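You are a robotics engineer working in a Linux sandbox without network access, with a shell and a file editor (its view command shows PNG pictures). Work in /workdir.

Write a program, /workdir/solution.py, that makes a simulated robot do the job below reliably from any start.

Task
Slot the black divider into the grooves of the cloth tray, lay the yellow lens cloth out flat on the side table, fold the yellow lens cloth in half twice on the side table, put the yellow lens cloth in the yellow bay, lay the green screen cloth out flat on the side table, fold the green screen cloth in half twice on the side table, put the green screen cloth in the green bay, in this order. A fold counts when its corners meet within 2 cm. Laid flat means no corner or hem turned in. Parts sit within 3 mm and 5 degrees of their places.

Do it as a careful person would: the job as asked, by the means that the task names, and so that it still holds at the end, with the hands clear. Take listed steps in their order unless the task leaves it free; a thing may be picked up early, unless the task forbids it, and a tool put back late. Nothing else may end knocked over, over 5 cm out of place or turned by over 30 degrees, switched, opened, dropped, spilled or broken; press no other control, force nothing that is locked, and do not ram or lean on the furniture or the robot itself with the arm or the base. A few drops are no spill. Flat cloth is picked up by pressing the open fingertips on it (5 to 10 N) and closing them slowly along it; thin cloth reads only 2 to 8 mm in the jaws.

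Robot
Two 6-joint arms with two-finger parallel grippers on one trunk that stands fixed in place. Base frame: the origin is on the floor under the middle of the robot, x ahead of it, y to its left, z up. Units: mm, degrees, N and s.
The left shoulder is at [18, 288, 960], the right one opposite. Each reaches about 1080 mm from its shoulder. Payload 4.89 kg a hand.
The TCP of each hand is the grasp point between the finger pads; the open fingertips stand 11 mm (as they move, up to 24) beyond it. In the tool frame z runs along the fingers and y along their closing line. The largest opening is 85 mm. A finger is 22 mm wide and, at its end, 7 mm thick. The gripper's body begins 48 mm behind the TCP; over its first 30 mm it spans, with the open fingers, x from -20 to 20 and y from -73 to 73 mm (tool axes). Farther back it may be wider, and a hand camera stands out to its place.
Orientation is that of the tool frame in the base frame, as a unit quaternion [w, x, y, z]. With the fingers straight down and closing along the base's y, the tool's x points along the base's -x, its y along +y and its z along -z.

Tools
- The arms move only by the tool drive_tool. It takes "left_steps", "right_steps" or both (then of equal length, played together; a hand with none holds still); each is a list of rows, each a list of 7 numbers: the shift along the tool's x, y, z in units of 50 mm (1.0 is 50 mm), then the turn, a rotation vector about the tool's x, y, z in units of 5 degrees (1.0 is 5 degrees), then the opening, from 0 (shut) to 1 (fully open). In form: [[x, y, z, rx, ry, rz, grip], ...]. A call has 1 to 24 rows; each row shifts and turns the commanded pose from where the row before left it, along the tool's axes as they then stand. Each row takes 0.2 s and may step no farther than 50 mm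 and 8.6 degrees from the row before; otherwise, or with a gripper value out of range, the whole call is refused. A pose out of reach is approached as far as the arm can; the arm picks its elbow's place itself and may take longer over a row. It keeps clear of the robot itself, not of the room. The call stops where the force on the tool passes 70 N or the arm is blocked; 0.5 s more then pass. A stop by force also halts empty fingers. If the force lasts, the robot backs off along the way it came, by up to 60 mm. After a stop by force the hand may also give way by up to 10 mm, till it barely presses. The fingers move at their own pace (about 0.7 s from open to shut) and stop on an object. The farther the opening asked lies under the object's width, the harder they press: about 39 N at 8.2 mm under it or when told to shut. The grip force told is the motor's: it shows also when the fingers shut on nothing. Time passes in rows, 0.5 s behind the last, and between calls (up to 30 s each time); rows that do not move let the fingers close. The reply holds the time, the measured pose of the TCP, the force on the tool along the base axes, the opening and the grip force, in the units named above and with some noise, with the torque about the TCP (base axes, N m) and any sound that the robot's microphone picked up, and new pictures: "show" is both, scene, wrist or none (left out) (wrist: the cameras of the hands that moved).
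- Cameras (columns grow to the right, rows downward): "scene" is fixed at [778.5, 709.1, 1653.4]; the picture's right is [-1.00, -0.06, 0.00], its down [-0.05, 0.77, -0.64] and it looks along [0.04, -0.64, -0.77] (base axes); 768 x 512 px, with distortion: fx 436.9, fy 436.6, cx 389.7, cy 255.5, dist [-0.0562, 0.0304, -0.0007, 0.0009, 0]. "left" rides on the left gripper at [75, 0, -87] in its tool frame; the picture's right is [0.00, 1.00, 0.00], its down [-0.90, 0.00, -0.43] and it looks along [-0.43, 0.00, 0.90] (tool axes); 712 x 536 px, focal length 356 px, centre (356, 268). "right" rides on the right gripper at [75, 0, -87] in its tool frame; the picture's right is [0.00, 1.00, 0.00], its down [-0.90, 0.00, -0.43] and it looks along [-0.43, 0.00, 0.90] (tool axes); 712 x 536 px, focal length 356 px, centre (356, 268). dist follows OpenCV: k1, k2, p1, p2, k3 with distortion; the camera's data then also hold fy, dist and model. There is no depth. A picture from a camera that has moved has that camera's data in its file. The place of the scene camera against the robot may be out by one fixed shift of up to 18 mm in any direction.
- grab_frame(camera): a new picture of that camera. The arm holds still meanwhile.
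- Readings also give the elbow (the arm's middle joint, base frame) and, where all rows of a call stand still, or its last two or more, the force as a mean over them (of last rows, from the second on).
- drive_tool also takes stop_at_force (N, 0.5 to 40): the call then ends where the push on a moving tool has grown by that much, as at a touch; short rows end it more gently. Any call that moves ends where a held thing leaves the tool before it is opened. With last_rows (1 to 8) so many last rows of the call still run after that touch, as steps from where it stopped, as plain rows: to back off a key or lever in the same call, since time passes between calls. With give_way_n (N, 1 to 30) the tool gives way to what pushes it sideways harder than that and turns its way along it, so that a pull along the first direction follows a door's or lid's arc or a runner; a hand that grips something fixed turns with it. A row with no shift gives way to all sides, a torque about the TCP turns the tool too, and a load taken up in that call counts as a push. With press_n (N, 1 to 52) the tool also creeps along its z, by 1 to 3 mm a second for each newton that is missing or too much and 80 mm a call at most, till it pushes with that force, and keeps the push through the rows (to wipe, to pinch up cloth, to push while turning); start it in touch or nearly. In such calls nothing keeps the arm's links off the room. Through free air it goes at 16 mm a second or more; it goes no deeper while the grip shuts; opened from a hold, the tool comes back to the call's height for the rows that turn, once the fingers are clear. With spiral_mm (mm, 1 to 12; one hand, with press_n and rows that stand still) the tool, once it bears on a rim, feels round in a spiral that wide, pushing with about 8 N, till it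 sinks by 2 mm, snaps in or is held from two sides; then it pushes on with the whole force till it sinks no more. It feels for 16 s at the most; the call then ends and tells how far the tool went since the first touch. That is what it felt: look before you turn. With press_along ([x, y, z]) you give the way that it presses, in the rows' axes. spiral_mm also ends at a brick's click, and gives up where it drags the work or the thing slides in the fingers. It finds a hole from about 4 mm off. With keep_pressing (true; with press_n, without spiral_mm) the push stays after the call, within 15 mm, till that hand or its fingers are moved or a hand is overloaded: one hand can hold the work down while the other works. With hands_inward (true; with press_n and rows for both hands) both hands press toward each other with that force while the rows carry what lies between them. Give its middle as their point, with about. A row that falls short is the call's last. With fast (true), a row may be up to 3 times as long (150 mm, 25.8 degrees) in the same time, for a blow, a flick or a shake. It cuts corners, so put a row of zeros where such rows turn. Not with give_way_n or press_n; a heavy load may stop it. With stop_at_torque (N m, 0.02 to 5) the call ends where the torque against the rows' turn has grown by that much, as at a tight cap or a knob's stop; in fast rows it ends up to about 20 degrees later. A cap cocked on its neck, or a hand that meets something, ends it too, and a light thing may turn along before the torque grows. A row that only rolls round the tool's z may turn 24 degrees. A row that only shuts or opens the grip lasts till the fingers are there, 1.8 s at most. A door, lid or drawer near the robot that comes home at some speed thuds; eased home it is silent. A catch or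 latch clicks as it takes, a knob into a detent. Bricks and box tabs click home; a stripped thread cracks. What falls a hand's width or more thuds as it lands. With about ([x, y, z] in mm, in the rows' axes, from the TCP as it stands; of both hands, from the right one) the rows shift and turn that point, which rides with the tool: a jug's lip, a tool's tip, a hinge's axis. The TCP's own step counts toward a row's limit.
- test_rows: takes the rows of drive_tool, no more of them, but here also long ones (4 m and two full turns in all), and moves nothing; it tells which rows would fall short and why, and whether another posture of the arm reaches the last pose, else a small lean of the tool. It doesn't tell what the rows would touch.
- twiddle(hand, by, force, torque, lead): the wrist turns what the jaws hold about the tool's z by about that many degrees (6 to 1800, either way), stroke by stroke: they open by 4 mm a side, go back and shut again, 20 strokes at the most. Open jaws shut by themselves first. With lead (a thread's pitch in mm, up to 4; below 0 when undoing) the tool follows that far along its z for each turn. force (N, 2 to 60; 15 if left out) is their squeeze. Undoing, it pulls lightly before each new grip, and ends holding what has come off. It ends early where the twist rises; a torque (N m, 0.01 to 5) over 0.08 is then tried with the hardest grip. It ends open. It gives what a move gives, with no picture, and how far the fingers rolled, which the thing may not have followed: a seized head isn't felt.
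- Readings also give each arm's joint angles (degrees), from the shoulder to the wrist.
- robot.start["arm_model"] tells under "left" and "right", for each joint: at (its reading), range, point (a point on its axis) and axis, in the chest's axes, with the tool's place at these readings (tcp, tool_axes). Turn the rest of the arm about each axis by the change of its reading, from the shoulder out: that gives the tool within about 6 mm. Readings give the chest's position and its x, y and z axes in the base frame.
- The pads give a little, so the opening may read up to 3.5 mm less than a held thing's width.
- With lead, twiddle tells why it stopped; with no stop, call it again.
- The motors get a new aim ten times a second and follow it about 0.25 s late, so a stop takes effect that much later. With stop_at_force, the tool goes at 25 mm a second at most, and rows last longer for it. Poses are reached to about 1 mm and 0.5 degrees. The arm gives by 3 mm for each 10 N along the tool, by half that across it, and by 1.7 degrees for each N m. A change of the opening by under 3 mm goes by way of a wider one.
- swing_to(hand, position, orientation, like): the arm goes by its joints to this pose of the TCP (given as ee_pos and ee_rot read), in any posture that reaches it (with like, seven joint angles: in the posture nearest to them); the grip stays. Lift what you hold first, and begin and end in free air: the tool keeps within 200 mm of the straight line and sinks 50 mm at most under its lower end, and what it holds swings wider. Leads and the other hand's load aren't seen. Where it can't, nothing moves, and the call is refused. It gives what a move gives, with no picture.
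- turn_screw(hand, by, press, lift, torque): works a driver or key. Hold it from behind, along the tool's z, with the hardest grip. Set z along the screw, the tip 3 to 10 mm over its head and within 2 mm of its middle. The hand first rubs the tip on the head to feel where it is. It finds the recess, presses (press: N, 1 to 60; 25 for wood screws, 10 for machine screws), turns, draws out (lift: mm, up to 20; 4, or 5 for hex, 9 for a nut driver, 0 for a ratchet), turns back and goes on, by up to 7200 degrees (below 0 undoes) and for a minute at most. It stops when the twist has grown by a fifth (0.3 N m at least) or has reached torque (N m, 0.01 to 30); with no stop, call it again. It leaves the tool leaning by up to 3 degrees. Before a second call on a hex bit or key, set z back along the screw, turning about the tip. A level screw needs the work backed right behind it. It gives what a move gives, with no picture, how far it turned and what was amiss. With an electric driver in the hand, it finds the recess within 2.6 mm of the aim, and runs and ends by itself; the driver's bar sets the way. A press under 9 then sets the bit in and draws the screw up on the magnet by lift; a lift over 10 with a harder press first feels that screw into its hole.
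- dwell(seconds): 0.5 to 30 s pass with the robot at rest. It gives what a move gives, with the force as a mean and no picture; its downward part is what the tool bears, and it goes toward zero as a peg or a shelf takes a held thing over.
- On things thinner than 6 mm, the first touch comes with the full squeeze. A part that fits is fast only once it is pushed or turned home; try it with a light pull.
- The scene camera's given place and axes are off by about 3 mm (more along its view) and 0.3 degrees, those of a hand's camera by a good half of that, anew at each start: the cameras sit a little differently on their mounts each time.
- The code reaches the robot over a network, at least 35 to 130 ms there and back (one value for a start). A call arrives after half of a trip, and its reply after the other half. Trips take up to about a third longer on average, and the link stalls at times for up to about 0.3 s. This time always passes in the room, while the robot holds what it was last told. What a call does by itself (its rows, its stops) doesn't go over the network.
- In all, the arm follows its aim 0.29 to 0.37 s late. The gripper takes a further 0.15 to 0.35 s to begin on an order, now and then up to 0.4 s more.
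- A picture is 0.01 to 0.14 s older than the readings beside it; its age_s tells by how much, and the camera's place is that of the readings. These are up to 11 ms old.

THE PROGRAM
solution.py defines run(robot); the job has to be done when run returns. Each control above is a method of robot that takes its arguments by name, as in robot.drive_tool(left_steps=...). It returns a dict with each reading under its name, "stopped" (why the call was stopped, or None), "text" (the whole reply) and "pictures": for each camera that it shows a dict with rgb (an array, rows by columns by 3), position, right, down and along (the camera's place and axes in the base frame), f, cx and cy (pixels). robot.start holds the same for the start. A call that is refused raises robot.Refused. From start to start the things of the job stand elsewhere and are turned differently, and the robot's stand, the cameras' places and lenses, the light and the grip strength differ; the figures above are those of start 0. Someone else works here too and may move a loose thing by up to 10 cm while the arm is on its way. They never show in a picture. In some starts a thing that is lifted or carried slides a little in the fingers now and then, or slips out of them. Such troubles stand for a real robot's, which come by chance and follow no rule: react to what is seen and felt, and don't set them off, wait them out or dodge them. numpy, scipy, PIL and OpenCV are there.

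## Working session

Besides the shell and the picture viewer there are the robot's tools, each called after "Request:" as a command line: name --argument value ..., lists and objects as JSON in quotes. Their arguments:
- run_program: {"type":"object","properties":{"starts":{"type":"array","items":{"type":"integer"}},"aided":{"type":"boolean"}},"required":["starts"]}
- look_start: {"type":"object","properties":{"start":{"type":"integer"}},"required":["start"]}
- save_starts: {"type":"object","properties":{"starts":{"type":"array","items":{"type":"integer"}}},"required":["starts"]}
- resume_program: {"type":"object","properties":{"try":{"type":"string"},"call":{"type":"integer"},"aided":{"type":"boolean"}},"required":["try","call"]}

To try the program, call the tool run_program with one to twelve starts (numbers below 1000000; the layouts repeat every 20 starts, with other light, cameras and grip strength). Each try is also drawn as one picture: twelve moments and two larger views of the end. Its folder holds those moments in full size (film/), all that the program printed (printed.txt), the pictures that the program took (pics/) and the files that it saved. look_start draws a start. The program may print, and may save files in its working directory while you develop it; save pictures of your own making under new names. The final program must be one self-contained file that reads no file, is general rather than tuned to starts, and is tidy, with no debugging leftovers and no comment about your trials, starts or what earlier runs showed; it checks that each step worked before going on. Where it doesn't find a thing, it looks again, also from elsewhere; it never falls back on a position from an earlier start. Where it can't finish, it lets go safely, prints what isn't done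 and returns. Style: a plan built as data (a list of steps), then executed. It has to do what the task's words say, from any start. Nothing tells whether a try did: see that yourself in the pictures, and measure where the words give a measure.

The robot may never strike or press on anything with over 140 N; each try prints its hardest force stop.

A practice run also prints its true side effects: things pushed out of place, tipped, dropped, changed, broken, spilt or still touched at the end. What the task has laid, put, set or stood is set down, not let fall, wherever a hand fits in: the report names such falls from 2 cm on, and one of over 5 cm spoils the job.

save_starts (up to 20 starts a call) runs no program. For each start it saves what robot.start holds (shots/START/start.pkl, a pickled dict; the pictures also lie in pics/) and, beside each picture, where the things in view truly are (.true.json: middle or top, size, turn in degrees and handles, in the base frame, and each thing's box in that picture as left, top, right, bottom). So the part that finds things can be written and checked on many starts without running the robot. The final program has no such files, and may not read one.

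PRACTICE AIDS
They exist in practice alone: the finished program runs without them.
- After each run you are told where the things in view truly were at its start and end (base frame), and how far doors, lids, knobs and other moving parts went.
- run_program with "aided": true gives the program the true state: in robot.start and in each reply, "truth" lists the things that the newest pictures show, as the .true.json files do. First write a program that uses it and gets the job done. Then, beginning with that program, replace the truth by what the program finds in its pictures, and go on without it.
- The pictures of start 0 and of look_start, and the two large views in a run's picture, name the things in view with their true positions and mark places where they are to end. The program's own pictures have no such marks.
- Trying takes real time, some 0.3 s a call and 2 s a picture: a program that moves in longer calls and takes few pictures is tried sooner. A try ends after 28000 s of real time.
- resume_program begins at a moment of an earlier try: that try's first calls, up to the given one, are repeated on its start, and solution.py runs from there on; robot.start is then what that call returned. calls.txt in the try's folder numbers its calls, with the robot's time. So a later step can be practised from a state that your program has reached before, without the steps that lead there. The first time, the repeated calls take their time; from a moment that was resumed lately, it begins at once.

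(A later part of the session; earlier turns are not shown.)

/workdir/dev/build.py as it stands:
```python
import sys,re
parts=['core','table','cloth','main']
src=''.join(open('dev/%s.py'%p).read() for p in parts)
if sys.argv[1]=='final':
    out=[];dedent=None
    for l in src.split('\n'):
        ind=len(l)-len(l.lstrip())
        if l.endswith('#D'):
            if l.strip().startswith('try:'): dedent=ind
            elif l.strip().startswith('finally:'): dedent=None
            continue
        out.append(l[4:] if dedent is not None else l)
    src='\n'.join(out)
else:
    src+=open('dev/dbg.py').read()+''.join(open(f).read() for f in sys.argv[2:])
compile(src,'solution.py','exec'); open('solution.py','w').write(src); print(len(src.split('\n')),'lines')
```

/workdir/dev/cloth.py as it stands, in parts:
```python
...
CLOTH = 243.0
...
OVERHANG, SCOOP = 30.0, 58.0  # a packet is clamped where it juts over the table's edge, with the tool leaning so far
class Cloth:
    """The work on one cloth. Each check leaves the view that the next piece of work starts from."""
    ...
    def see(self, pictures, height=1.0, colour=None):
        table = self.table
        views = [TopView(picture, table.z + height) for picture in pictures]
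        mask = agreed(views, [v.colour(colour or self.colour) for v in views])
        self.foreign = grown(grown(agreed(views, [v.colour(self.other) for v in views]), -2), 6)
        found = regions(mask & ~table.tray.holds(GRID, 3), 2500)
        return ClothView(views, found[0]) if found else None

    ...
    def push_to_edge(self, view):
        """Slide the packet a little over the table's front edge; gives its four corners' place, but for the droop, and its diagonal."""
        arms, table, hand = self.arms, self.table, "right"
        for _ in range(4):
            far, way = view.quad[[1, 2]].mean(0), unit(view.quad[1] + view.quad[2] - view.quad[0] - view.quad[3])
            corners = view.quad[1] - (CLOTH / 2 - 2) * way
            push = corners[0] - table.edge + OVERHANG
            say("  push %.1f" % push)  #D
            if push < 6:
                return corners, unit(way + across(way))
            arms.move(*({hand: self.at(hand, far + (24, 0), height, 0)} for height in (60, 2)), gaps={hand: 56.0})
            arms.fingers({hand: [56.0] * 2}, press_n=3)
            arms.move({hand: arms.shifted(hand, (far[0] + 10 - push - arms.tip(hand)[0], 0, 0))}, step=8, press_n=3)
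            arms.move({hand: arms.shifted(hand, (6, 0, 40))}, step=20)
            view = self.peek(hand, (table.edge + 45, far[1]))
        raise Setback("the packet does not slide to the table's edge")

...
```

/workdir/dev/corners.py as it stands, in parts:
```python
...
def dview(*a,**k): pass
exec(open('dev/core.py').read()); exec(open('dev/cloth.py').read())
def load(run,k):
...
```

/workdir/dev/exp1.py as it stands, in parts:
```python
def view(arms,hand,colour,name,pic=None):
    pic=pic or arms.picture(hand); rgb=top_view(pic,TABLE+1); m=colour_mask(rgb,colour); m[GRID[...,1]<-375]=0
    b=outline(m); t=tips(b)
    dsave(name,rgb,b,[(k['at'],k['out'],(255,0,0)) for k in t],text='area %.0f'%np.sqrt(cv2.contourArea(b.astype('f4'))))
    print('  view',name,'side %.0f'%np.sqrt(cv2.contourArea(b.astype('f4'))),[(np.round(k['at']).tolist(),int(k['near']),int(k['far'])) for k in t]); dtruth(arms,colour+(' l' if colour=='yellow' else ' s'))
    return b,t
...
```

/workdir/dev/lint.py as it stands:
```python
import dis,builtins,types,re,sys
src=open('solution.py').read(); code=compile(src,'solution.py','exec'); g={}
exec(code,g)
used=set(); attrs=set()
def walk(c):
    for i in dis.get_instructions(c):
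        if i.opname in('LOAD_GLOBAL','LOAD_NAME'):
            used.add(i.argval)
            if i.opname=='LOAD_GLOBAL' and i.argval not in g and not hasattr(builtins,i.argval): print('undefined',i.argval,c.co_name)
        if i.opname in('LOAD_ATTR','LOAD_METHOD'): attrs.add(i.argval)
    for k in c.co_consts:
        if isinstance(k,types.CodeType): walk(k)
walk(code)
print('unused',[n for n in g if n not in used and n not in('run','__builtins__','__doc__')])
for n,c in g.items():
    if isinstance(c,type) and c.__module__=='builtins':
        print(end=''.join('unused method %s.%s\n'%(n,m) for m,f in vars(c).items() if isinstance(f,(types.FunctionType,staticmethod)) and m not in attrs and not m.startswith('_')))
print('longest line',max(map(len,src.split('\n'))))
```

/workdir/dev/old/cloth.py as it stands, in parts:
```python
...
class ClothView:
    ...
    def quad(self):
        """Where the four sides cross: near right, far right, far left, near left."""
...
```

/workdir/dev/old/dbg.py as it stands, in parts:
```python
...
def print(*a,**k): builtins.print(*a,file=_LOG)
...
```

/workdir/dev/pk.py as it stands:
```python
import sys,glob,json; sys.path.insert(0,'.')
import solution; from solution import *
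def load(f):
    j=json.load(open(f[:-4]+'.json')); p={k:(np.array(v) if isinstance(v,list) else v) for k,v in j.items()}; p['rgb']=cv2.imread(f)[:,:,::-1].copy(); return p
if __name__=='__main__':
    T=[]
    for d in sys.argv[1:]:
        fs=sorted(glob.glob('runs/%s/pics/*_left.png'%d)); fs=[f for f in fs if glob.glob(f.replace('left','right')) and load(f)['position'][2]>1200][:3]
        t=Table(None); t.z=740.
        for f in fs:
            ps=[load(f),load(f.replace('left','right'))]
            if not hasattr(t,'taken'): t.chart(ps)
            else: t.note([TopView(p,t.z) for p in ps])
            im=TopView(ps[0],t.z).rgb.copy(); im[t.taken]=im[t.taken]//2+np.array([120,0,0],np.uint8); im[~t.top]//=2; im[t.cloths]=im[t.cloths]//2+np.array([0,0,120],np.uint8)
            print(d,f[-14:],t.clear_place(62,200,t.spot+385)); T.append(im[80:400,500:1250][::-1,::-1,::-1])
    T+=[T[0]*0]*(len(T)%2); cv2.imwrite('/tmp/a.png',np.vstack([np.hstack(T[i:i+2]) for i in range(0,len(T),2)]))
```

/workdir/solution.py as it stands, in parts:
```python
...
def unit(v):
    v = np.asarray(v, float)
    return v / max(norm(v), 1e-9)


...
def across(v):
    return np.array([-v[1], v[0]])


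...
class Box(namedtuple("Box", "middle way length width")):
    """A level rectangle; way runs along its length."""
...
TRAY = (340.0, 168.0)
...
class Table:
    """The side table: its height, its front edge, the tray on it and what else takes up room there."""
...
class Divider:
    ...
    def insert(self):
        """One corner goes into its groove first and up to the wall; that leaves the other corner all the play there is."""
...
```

View /tmp/n.png

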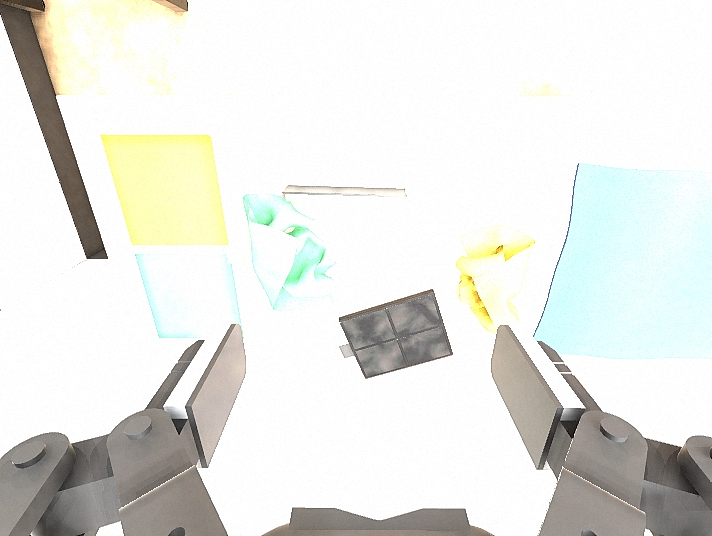

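View /tmp/b0.png

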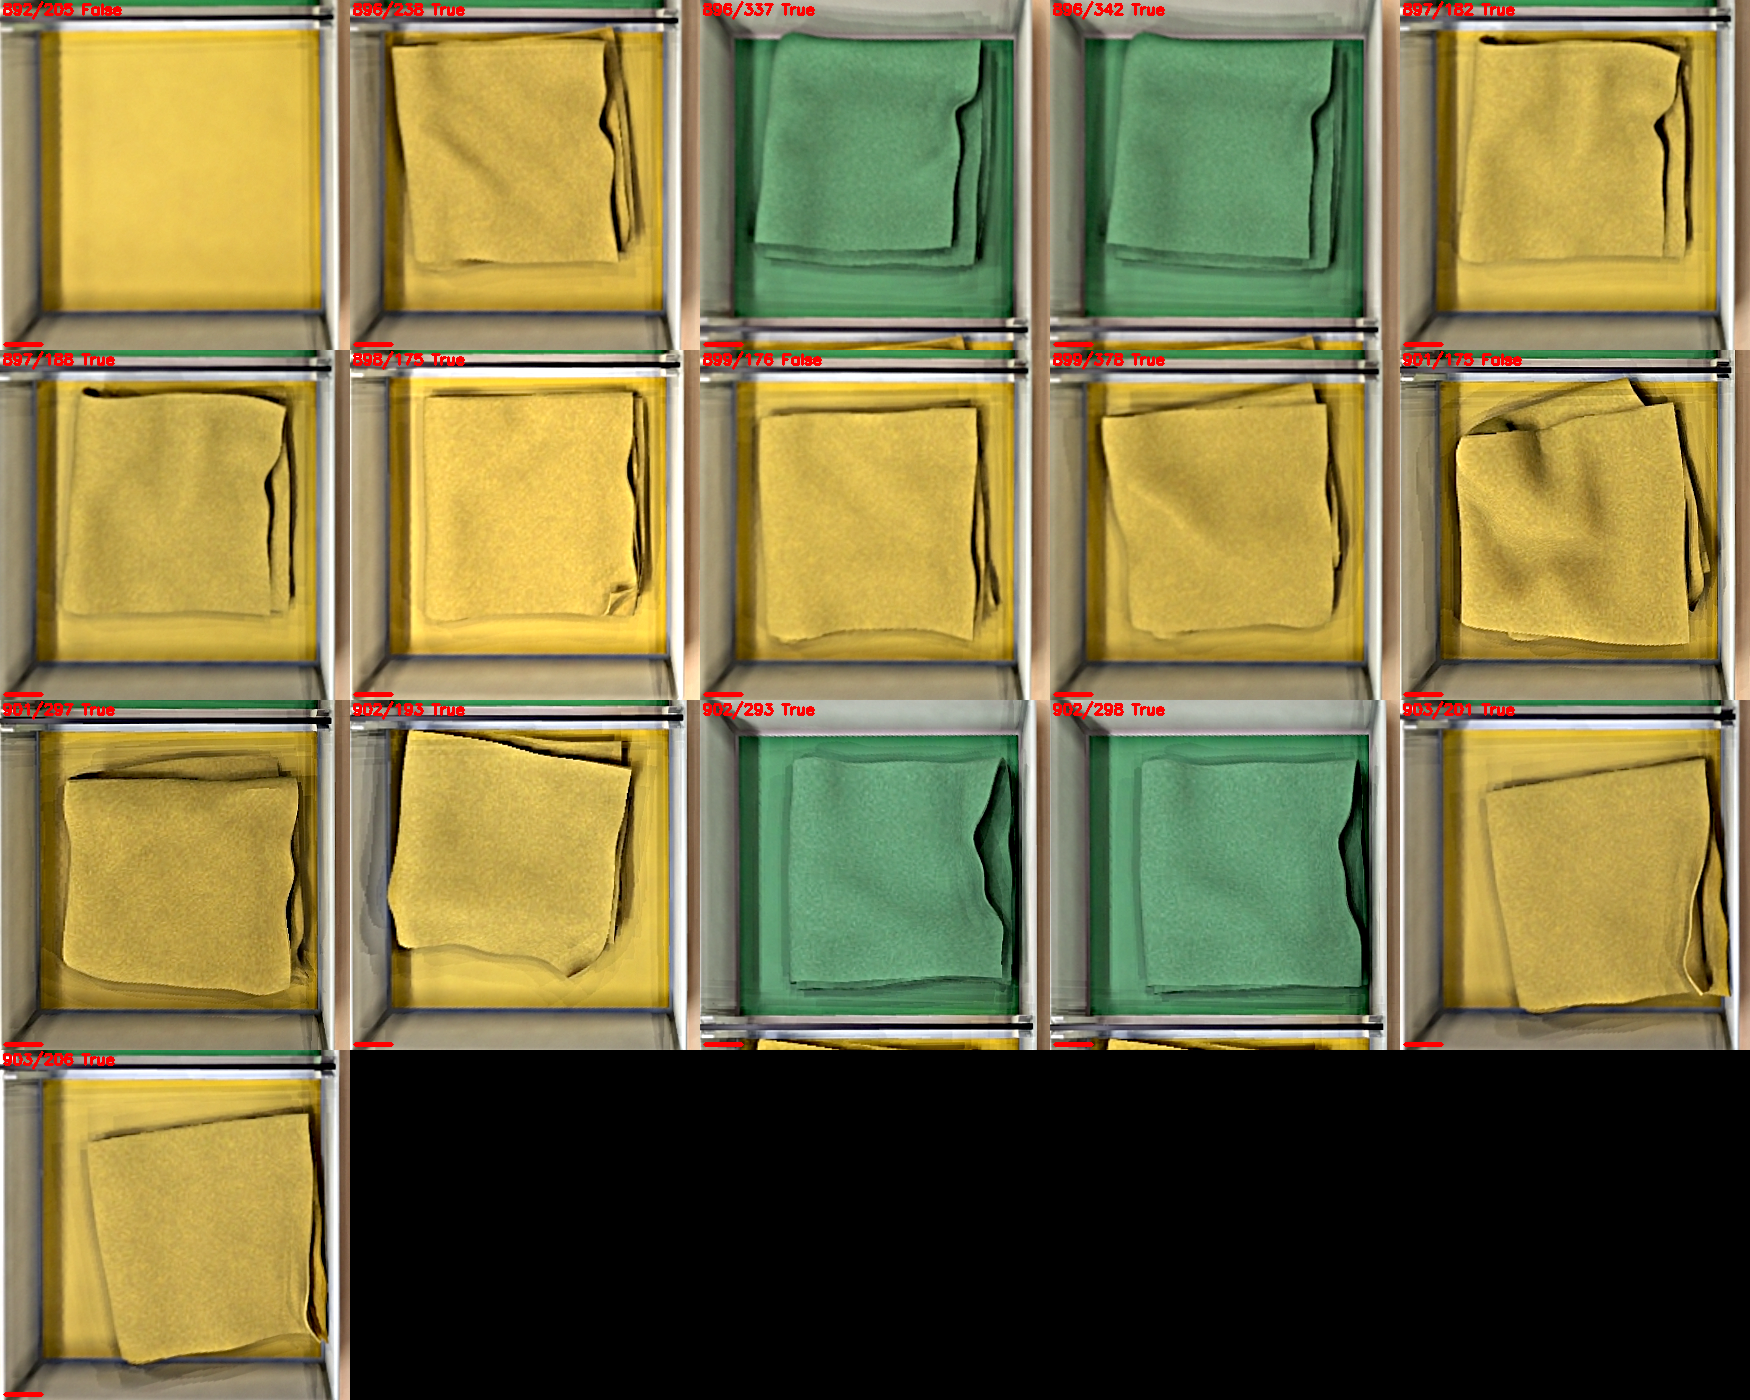

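```bash
cd /workdir && python - <<'E'
import glob,cv2,numpy as np
fs=[f for f in sorted(glob.glob('runs/035_start904/pics/*_right.png')) if 107<=int(f.split('/')[-1].split('_')[0])<=119][:6]
T=[]
for f in fs:
    im=cv2.resize(cv2.imread(f),(534,402)); cv2.putText(im,f.split('/')[-1],(4,20),0,.6,(0,0,255),2); T.append(im)
while len(T)<6: T.append(T[0]*0)
cv2.imwrite('/tmp/n.png',np.vstack([np.hstack(T[:3]),np.hstack(T[3:])]))
E
for i in $(seq 30); do pgrep -f "dev/[bq]33.py" >/dev/null || break; sleep 1; done; cat /tmp/b.txt | head -40; cat /tmp/q.txt | cut -c1-150 | head -40; ls -l /tmp/b0.png /tmp/q0.png
```

```text
905 y 177 (144, 124, 268, np.float64(0.81)) True
905 g 272 (128, 126, 254, np.float64(0.88)) True
   half rejected 905 113 [131. 247. 122. 240.] [4. 1. 3. 0.] 4 True
906 y 174 None False
906 y 281 (156, 123, 279, np.float64(0.85)) False
906 y 412 (131, 118, 249, np.float64(0.91)) True
906 g 496 (137, 126, 264, np.float64(0.85)) True
908 y 185 (145, 143, 288, np.float64(0.84)) False
910 y 378 (144, 127, 271, np.float64(0.86)) True
910 y 383 (146, 128, 274, np.float64(0.89)) True
910 g 507 (143, 129, 272, np.float64(0.82)) True
   half rejected 910 246 [131. 234. 113. 250.] [9. 1. 1. 0.] 7 False
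911 y 220 (130, 130, 261, np.float64(0.9)) True
911 g 394 (148, 134, 282, np.float64(0.79)) False
   half rejected 911 118 [124. 246. 136. 238.] [0. 2. 3. 4.] 6 True
   half rejected 911 299 [116. 242. 120. 250.] [2. 6. 2. 3.] 8 False
912 y 161 (137, 135, 273, np.float64(0.85)) True
912 g 319 (138, 128, 266, np.float64(0.83)) True
   half rejected 912 254 [122. 239. 122. 243.] [4. 2. 3. 2.] 6 False
913 y 181 (145, 144, 289, np.float64(0.78)) False
913 y 319 (144, 135, 279, np.float64(0.81)) True
913 g 503 (134, 133, 267, np.float64(0.76)) True
913 g 508 (132, 127, 259, np.float64(0.85)) True
914 y 172 (142, 128, 270, np.float64(0.86)) True
914 g 429 (144, 128, 272, np.float64(0.82)) True
914 g 434 (136, 126, 262, np.float64(0.89)) True
   half rejected 914 107 [131. 245. 120. 239.] [5. 2. 2. 2.] 6 True
915 y 439 (142, 142, 284, np.float64(0.83)) False
   half rejected 915 553 [158. 217. 201. 224.] [36. 11. 79. 15.] 49 False
35 [121.39866459 245.81341851 121.2586101  243.75550605]
904 y 136 0 ok      half [126. 245. 116. 245.] q [125. 120. 122. 122.] tips [  5. -14.   6.  -6.] reach [123, 124, 124] hreach [247, 246, 251] sm 1 1 
905 y 156 0 ok      half [120. 250. 119. 242.] q [128. 120. 116. 119.] tips [-4.  6.  0.  5.] reach [122, 120, 124] hreach [247, 249, 254] sm 1 1 5
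905 g 247 0 ok stow half [120. 245. 123. 248.] q [118. 119. 120. 124.] tips [-0.  2. -1.  2.] reach [125, 123, 121] hreach [251, 249, 253] sm 1 1 3
906 y 151 0 ok stow half [122. 247. 123. 243.] q [124. 120. 118. 121.] tips [ 1. -4.  3.  0.] reach [123, 122, 123] hreach [248, 246, 255] sm 1 1 3
906 y 261 0 ok stow half [118. 243. 121. 250.] q [120. 118. 118. 125.] tips [-6.  8. -4. -4.] reach [125, 123, 122] hreach [252, 247, 248] sm 1 1 6
906 y 393 0 ok stow half [117. 246. 121. 243.] q [117. 119. 121. 119.] tips [-3.  6. -5.  2.] reach [120, 120, 120] hreach [245, 245, 251] sm 1 1 3
906 g 472 0 ok stow half [121. 244. 117. 243.] q [119. 117. 121. 122.] tips [ 2.  2.  2. -1.] reach [122, 121, 120] hreach [246, 244, 255] sm 1 1 4
907 y 197 0 --      half [121. 248. 125. 243.] q [120. 125. 125. 125.] tips [-1. -3. -0. -5.] reach [127, 126, 128] hreach [249, 246, 258] sm 0 1 4
907 y 499 0 --      half [113. 230. 119. 249.] q [121. 120. 124. 131.] tips [-5. -1. -3. -8.] reach [128, 130, 123] hreach [249, 248, 239] sm 0 1 4
907 y 504 1 --      half [113. 230. 119. 249.] q [121. 120. 123. 131.] tips [ -5.  -8.  -3. -15.] reach [128, 130, 123] hreach [249, 248, 239] sm 0 1 
907 y 510 2 --      half [113. 230. 119. 249.] q [122. 121. 123. 131.] tips [ -5. -10.  -5. -18.] reach [128, 129, 123] hreach [249, 248, 239] sm 0 1 
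908 y 164 0 ok stow half [120. 242. 120. 241.] q [123. 119. 121. 121.] tips [-1.  0.  1. -1.] reach [123, 122, 121] hreach [243, 242, 247] sm 1 1 3
908 y 319 0 --      half [116. 245. 124. 247.] q [117. 123. 121. 132.] tips [ 0.  5. -0.  2.] reach [131, 130, 126] hreach [250, 248, 251] sm 0 0 3
908 y 325 1 --      half [116. 245. 124. 247.] q [117. 122. 121. 131.] tips [ 0. -2.  0. -5.] reach [131, 129, 125] hreach [250, 248, 251] sm 0 0 3
908 y 330 2 --      half [116. 245. 124. 247.] q [117. 122. 121. 131.] tips [-0. -2. -0. -5.] reach [131, 129, 125] hreach [250, 248, 251] sm 0 0 4
908 y 571 0 --      half [118. 248. 116. 240.] q [116. 123. 132. 186.] tips [ 2. -3. -0. -0.] reach [80, 163, 159] hreach [243, 248, 248] sm 0 0 17
910 y 128 0 ok stow half [117. 248. 124. 244.] q [119. 123. 122. 124.] tips [ 1. -3. -0. -2.] reach [125, 124, 125] hreach [249, 247, 256] sm 1 1 4
910 y 354 0 ok      half [125. 251. 122. 249.] q [119. 121. 122. 126.] tips [-2. -8. -5. -4.] reach [127, 125, 124] hreach [252, 251, 259] sm 0 1 4
910 y 359 1 ok stow half [125. 251. 122. 249.] q [118. 122. 122. 124.] tips [ -4. -17.  -7. -16.] reach [126, 124, 125] hreach [252, 251, 259] sm 1 1 
910 g 488 0 ok stow half [123. 246. 121. 241.] q [121. 120. 121. 122.] tips [-1. -5. -2. -4.] reach [122, 122, 121] hreach [243, 244, 253] sm 1 1 3
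911 y 200 0 ok stow half [122. 247. 121. 248.] q [121. 121. 122. 122.] tips [-1. -7. -4. -6.] reach [124, 122, 124] hreach [251, 248, 253] sm 1 1 2
911 g 375 0 ok stow half [122. 248. 119. 243.] q [122. 120. 118. 121.] tips [-2.  0.  0.  1.] reach [123, 121, 122] hreach [249, 247, 255] sm 1 1 2
912 y 140 0 ok stow half [125. 246. 121. 244.] q [119. 121. 123. 120.] tips [ 2.  2. -1.  0.] reach [121, 121, 121] hreach [250, 245, 256] sm 1 1 3
912 g 294 0 ok stow half [121. 248. 125. 242.] q [122. 120. 122. 119.] tips [-0. -4.  0. -5.] reach [120, 120, 123] hreach [247, 247, 257] sm 1 1 3
913 y 160 0 ok stow half [125. 254. 122. 247.] q [125. 121. 122. 126.] tips [ 1. -2. -2. -3.] reach [126, 126, 123] hreach [251, 252, 260] sm 1 1 5
913 y 300 0 ok stow half [120. 246. 119. 248.] q [120. 120. 123. 121.] tips [-2.  5. -5. -1.] reach [123, 121, 122] hreach [250, 248, 249] sm 1 1 2
913 g 484 0 ok stow half [124. 245. 121. 244.] q [124. 119. 120. 122.] tips [1. 7. 0. 2.] reach [122, 122, 121] hreach [246, 246, 254] sm 1 1 5
914 y 151 0 ok      half [121. 248. 121. 249.] q [119. 116. 120. 122.] tips [-10.  -1.  -3.  -5.] reach [123, 120, 122] hreach [253, 249, 255] sm 1 1 
914 g 229 0 ok stow half [117. 243. 118. 246.] q [119. 118. 121. 121.] tips [-1.  0. -2.  2.] reach [123, 121, 120] hreach [249, 246, 247] sm 1 1 2
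914 g 405 0 --      half [118. 243. 117. 244.] q [117. 117. 120. 121.] tips [  4. -10.   3. -10.] reach [122, 120, 119] hreach [246, 244, 251] sm 0 0 
914 g 410 1 ok stow half [118. 243. 117. 244.] q [120. 117. 120. 120.] tips [  4. -34.   5. -29.] reach [120, 119, 119] hreach [246, 244, 251] sm 1 1 
915 y 147 0 ok      half [118. 247. 124. 249.] q [122. 123. 119. 122.] tips [-7. 10. -3.  6.] reach [122, 124, 123] hreach [248, 250, 254] sm 1 1 4
915 y 408 0 ok      half [120. 246. 125. 248.] q [123. 119. 120. 126.] tips [-8.  2. -2. -2.] reach [127, 124, 121] hreach [250, 249, 251] sm 0 1 3
33
-rw-r--r-- 1 agent agent 4023148 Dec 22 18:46 /tmp/b0.png
-rw-r--r-- 1 agent agent 2810566 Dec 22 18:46 /tmp/q0.png
```

View /tmp/n.png

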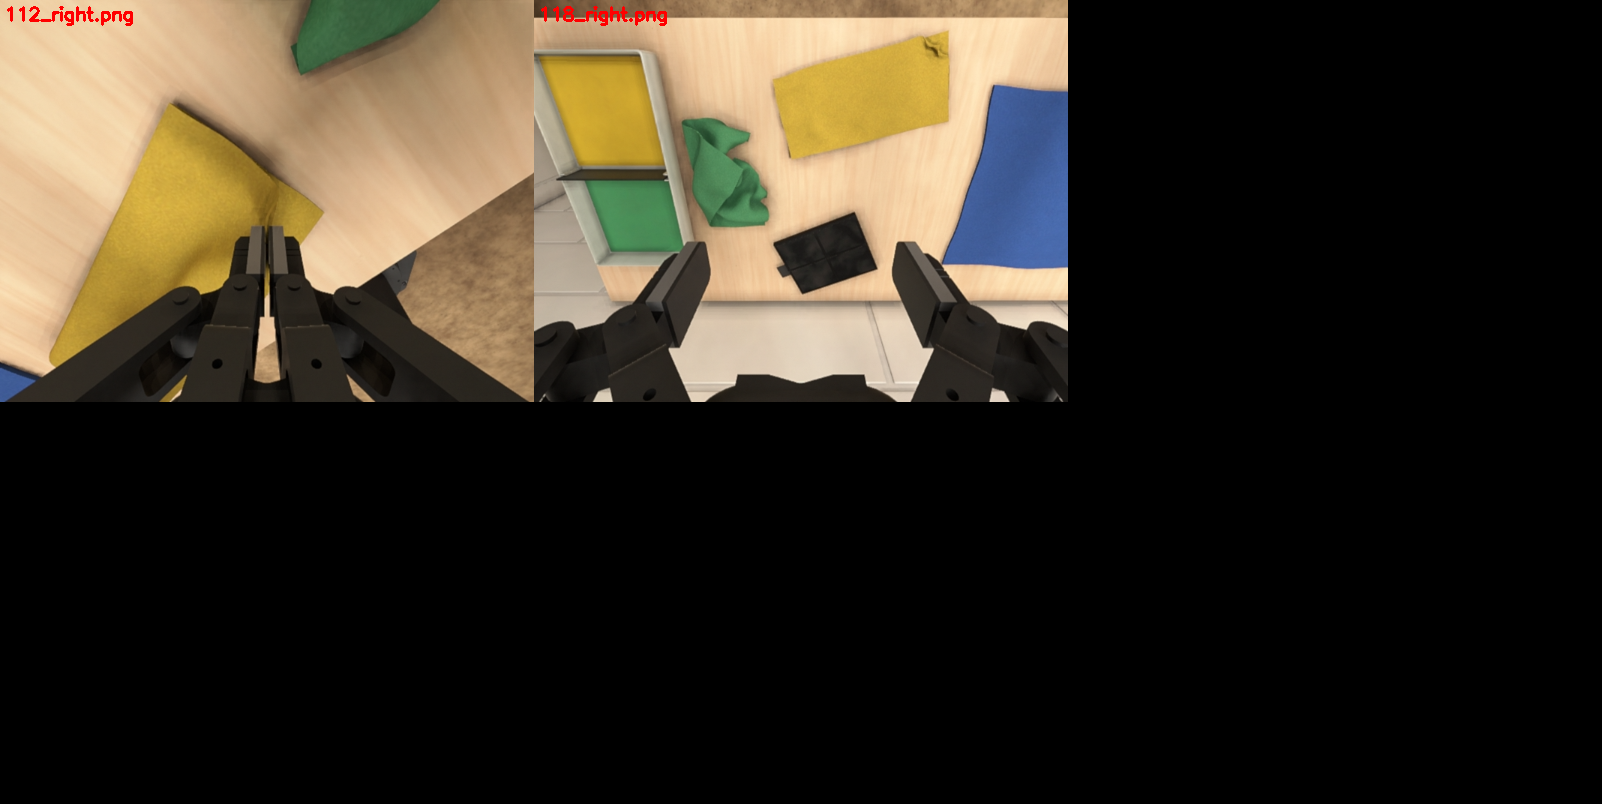

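View /tmp/b0.png

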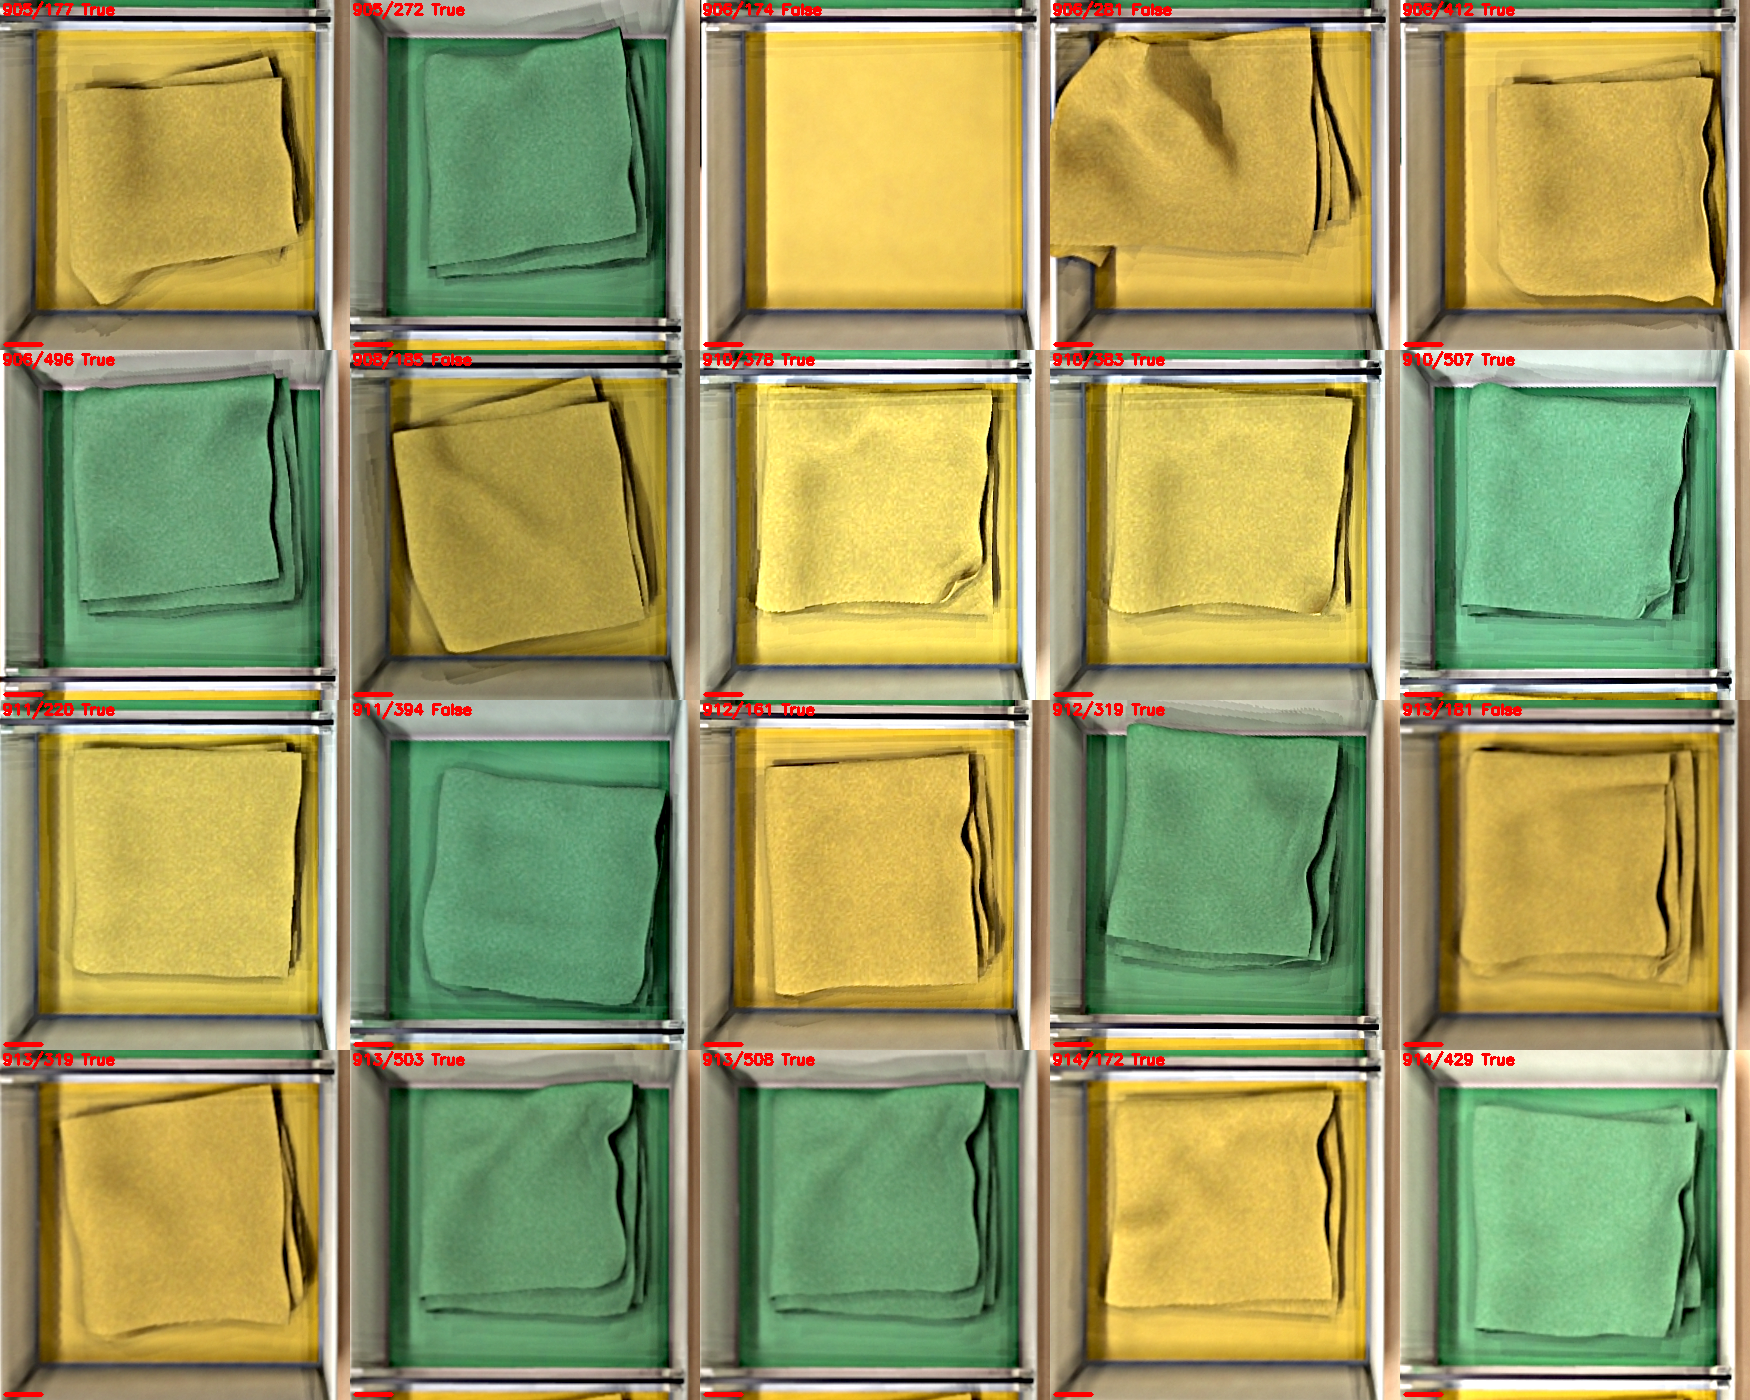

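```bash
cd /workdir && python - <<'E'
import glob,cv2,numpy as np
fs=[f for f in sorted(glob.glob('runs/035_start904/pics/*_right.png')) if 134<=int(f.split('/')[-1].split('_')[0])<=160][:6]
T=[]
for f in fs:
    im=cv2.resize(cv2.imread(f),(534,402)); cv2.putText(im,f.split('/')[-1],(4,20),0,.6,(0,0,255),2); T.append(im)
while len(T)<6: T.append(T[0]*0)
cv2.imwrite('/tmp/n.png',np.vstack([np.hstack(T[:3]),np.hstack(T[3:])]))
E
grep -n "def peek" -A10 solution.py
```

```text
1027:    def peek(self, hand, place):
1028-        view = self.see(self.arms.pictures({hand: self.at(hand, place, 230, 0)}, gaps={hand: FULL_GAP}))
1029-        if view is None:
1030-            raise Setback(f"the {self.colour} cloth is not in view")
1031-        return view
1032-
1033-    def is_free(self, edge, out):
1034-        """Whether the fingers find only this cloth and the bare table around this point of the outline."""
1035-        finger, jaws = patch(edge + 15 * out, out, 16, 26), patch(edge - 11 * out, out, 68, 28)
1036-        return finger[:, 0].max() > self.table.edge + 8 and not (
1037-            (self.table.taken | self.foreign)[cell(jaws)].any() or self.table.tray.holds(jaws, 14).any())
```

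View /tmp/n.png

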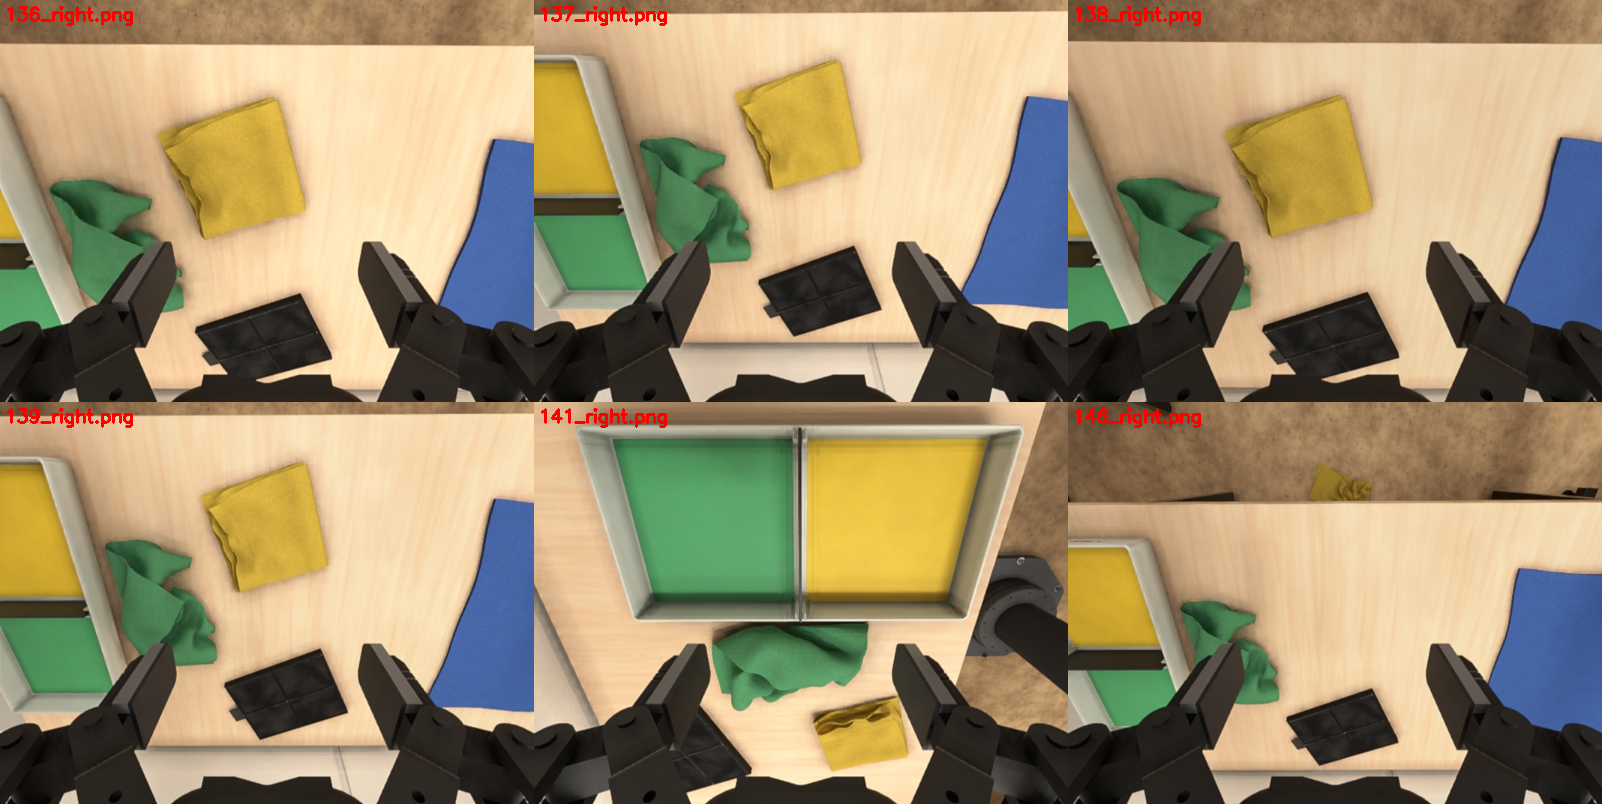

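View /tmp/q0.png

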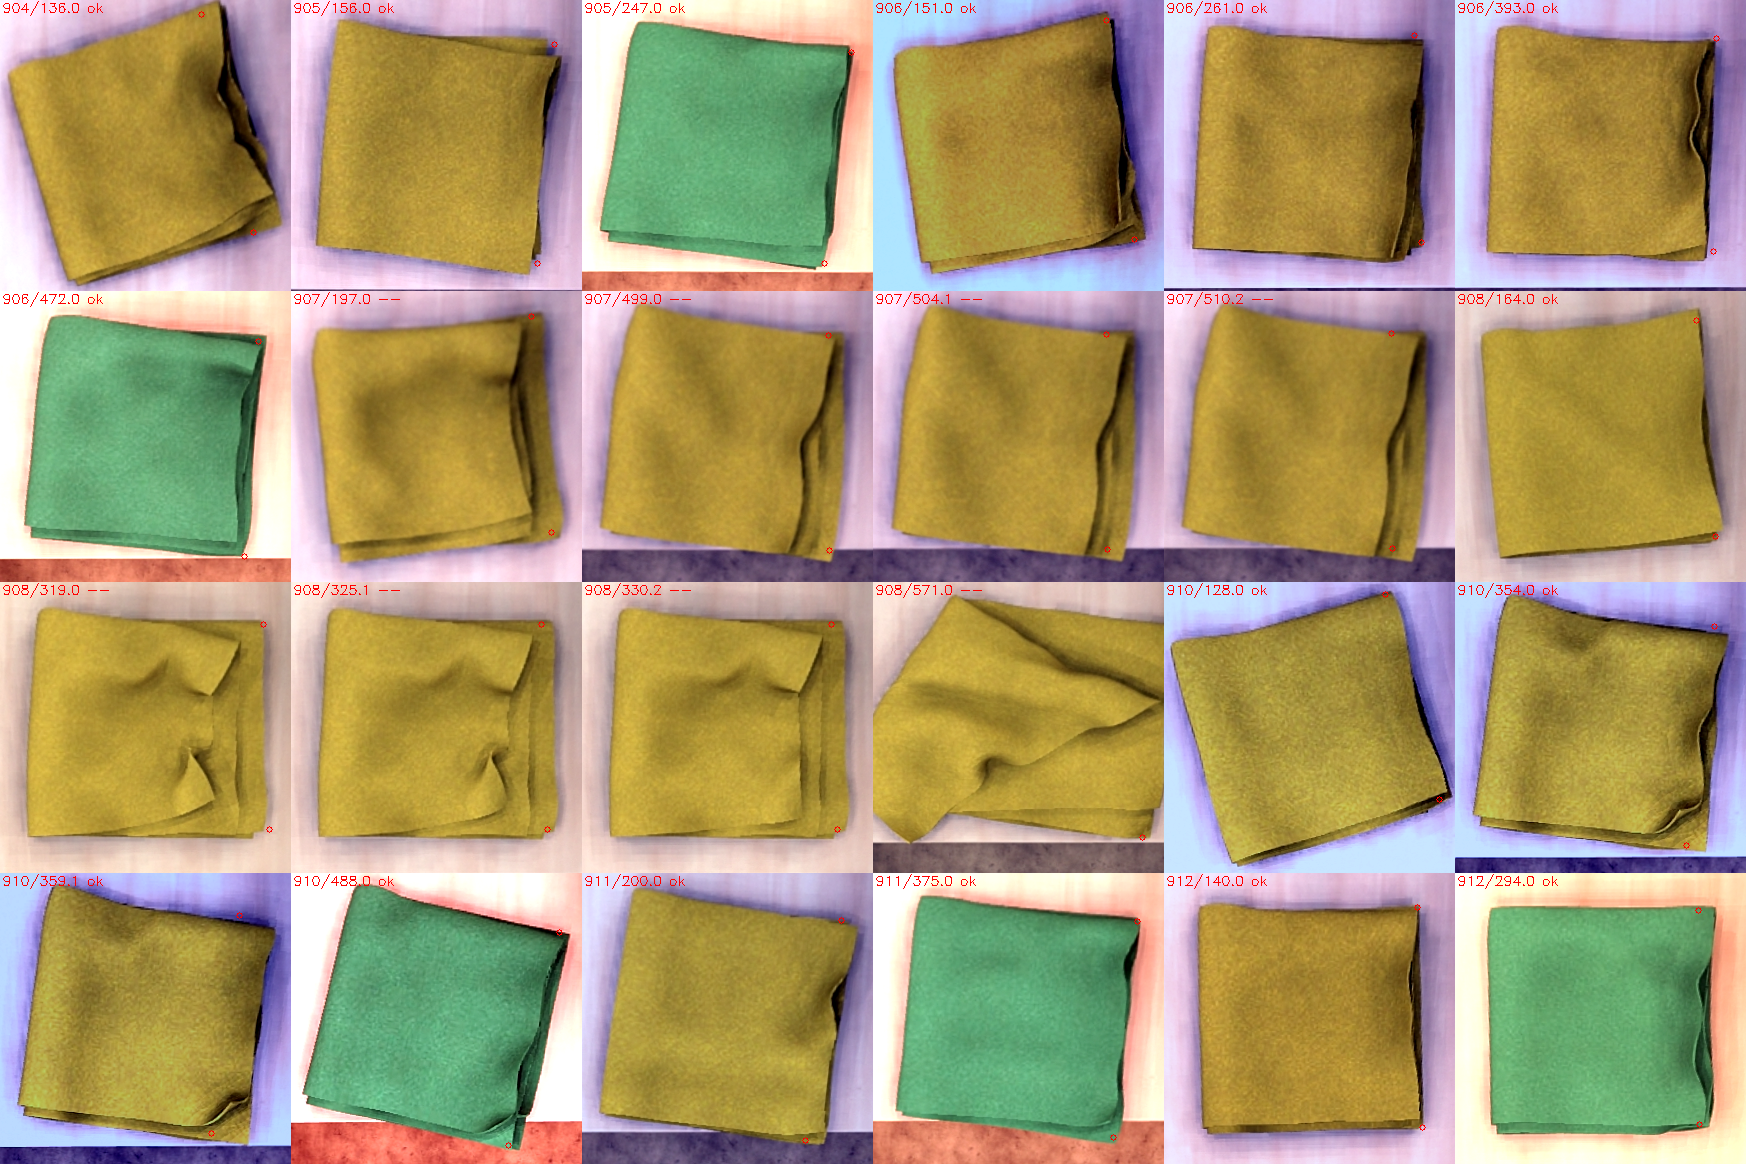

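```bash
cd /workdir && python - <<'E'
p='dev/cloth.py'; s=open(p).read()
a="""                return corners, unit(way + across(way))
"""
assert s.count(a)==1
s=s.replace(a,a+"""            push = max(push - max(view.quad[1, 0] - far[0] - 5, 0), 6)  # a skewed packet's other side goes over the edge first
""")
open(p,'w').write(s)
E
python dev/build.py final; python dev/lint.py; diff dev/old/solution_035_clean.py solution.py; grep -cE "CUT|#D|open\(|truth" solution.py
timeout 30 python - <<'E'
import sys; sys.path.insert(0,'dev')
from pk import *
t=Table(None); t.z=740.; t.edge=610.; t.tray=Box(np.array([820.,-458]),np.array([1.,0]),*TRAY)
for f in ('904/pics/138','912/pics/140','910/pics/128'):
    v=Cloth(t,'yellow').see([load(f'runs/035_start{f}_right.png')],7)
    far,way=v.quad[[1,2]].mean(0),unit(v.quad[1]+v.quad[2]-v.quad[0]-v.quad[3]); c=v.quad[1]-(CLOTH/2-2)*way
    push=c[0]-t.edge+OVERHANG; new=max(push-max(v.quad[1,0]-far[0]-5,0),6)
    print(f,round(push),round(new),'middle inside edge',round(v.middle[0]-push-610),round(v.middle[0]-new-610))
E
python -c "import solution; print(solution.run)"; tail -8 solution.py
```

```text
1525 lines
unused []
longest line 141
1376a1377
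>             push = max(push - max(view.quad[1, 0] - far[0] - 5, 0), 6)  # a skewed packet's other side goes over the edge first
0
904/pics/138 113 99 middle inside edge 7 22
912/pics/140 55 55 middle inside edge 30 30
910/pics/128 71 60 middle inside edge 12 23
<function run at 0x7fa68c84ad40>

def run(robot):
    table = Table(Arms(robot))
    job, tidying = plan(table)
    left = carry_out(job, table, TIME_LIMIT)
    if table.felt:
        left += [rest for step in tidying for rest in carry_out([step], table, np.inf)]
    print("Not done: " + "; ".join(step.what for step in left) if left else "All steps are done and checked.")
```

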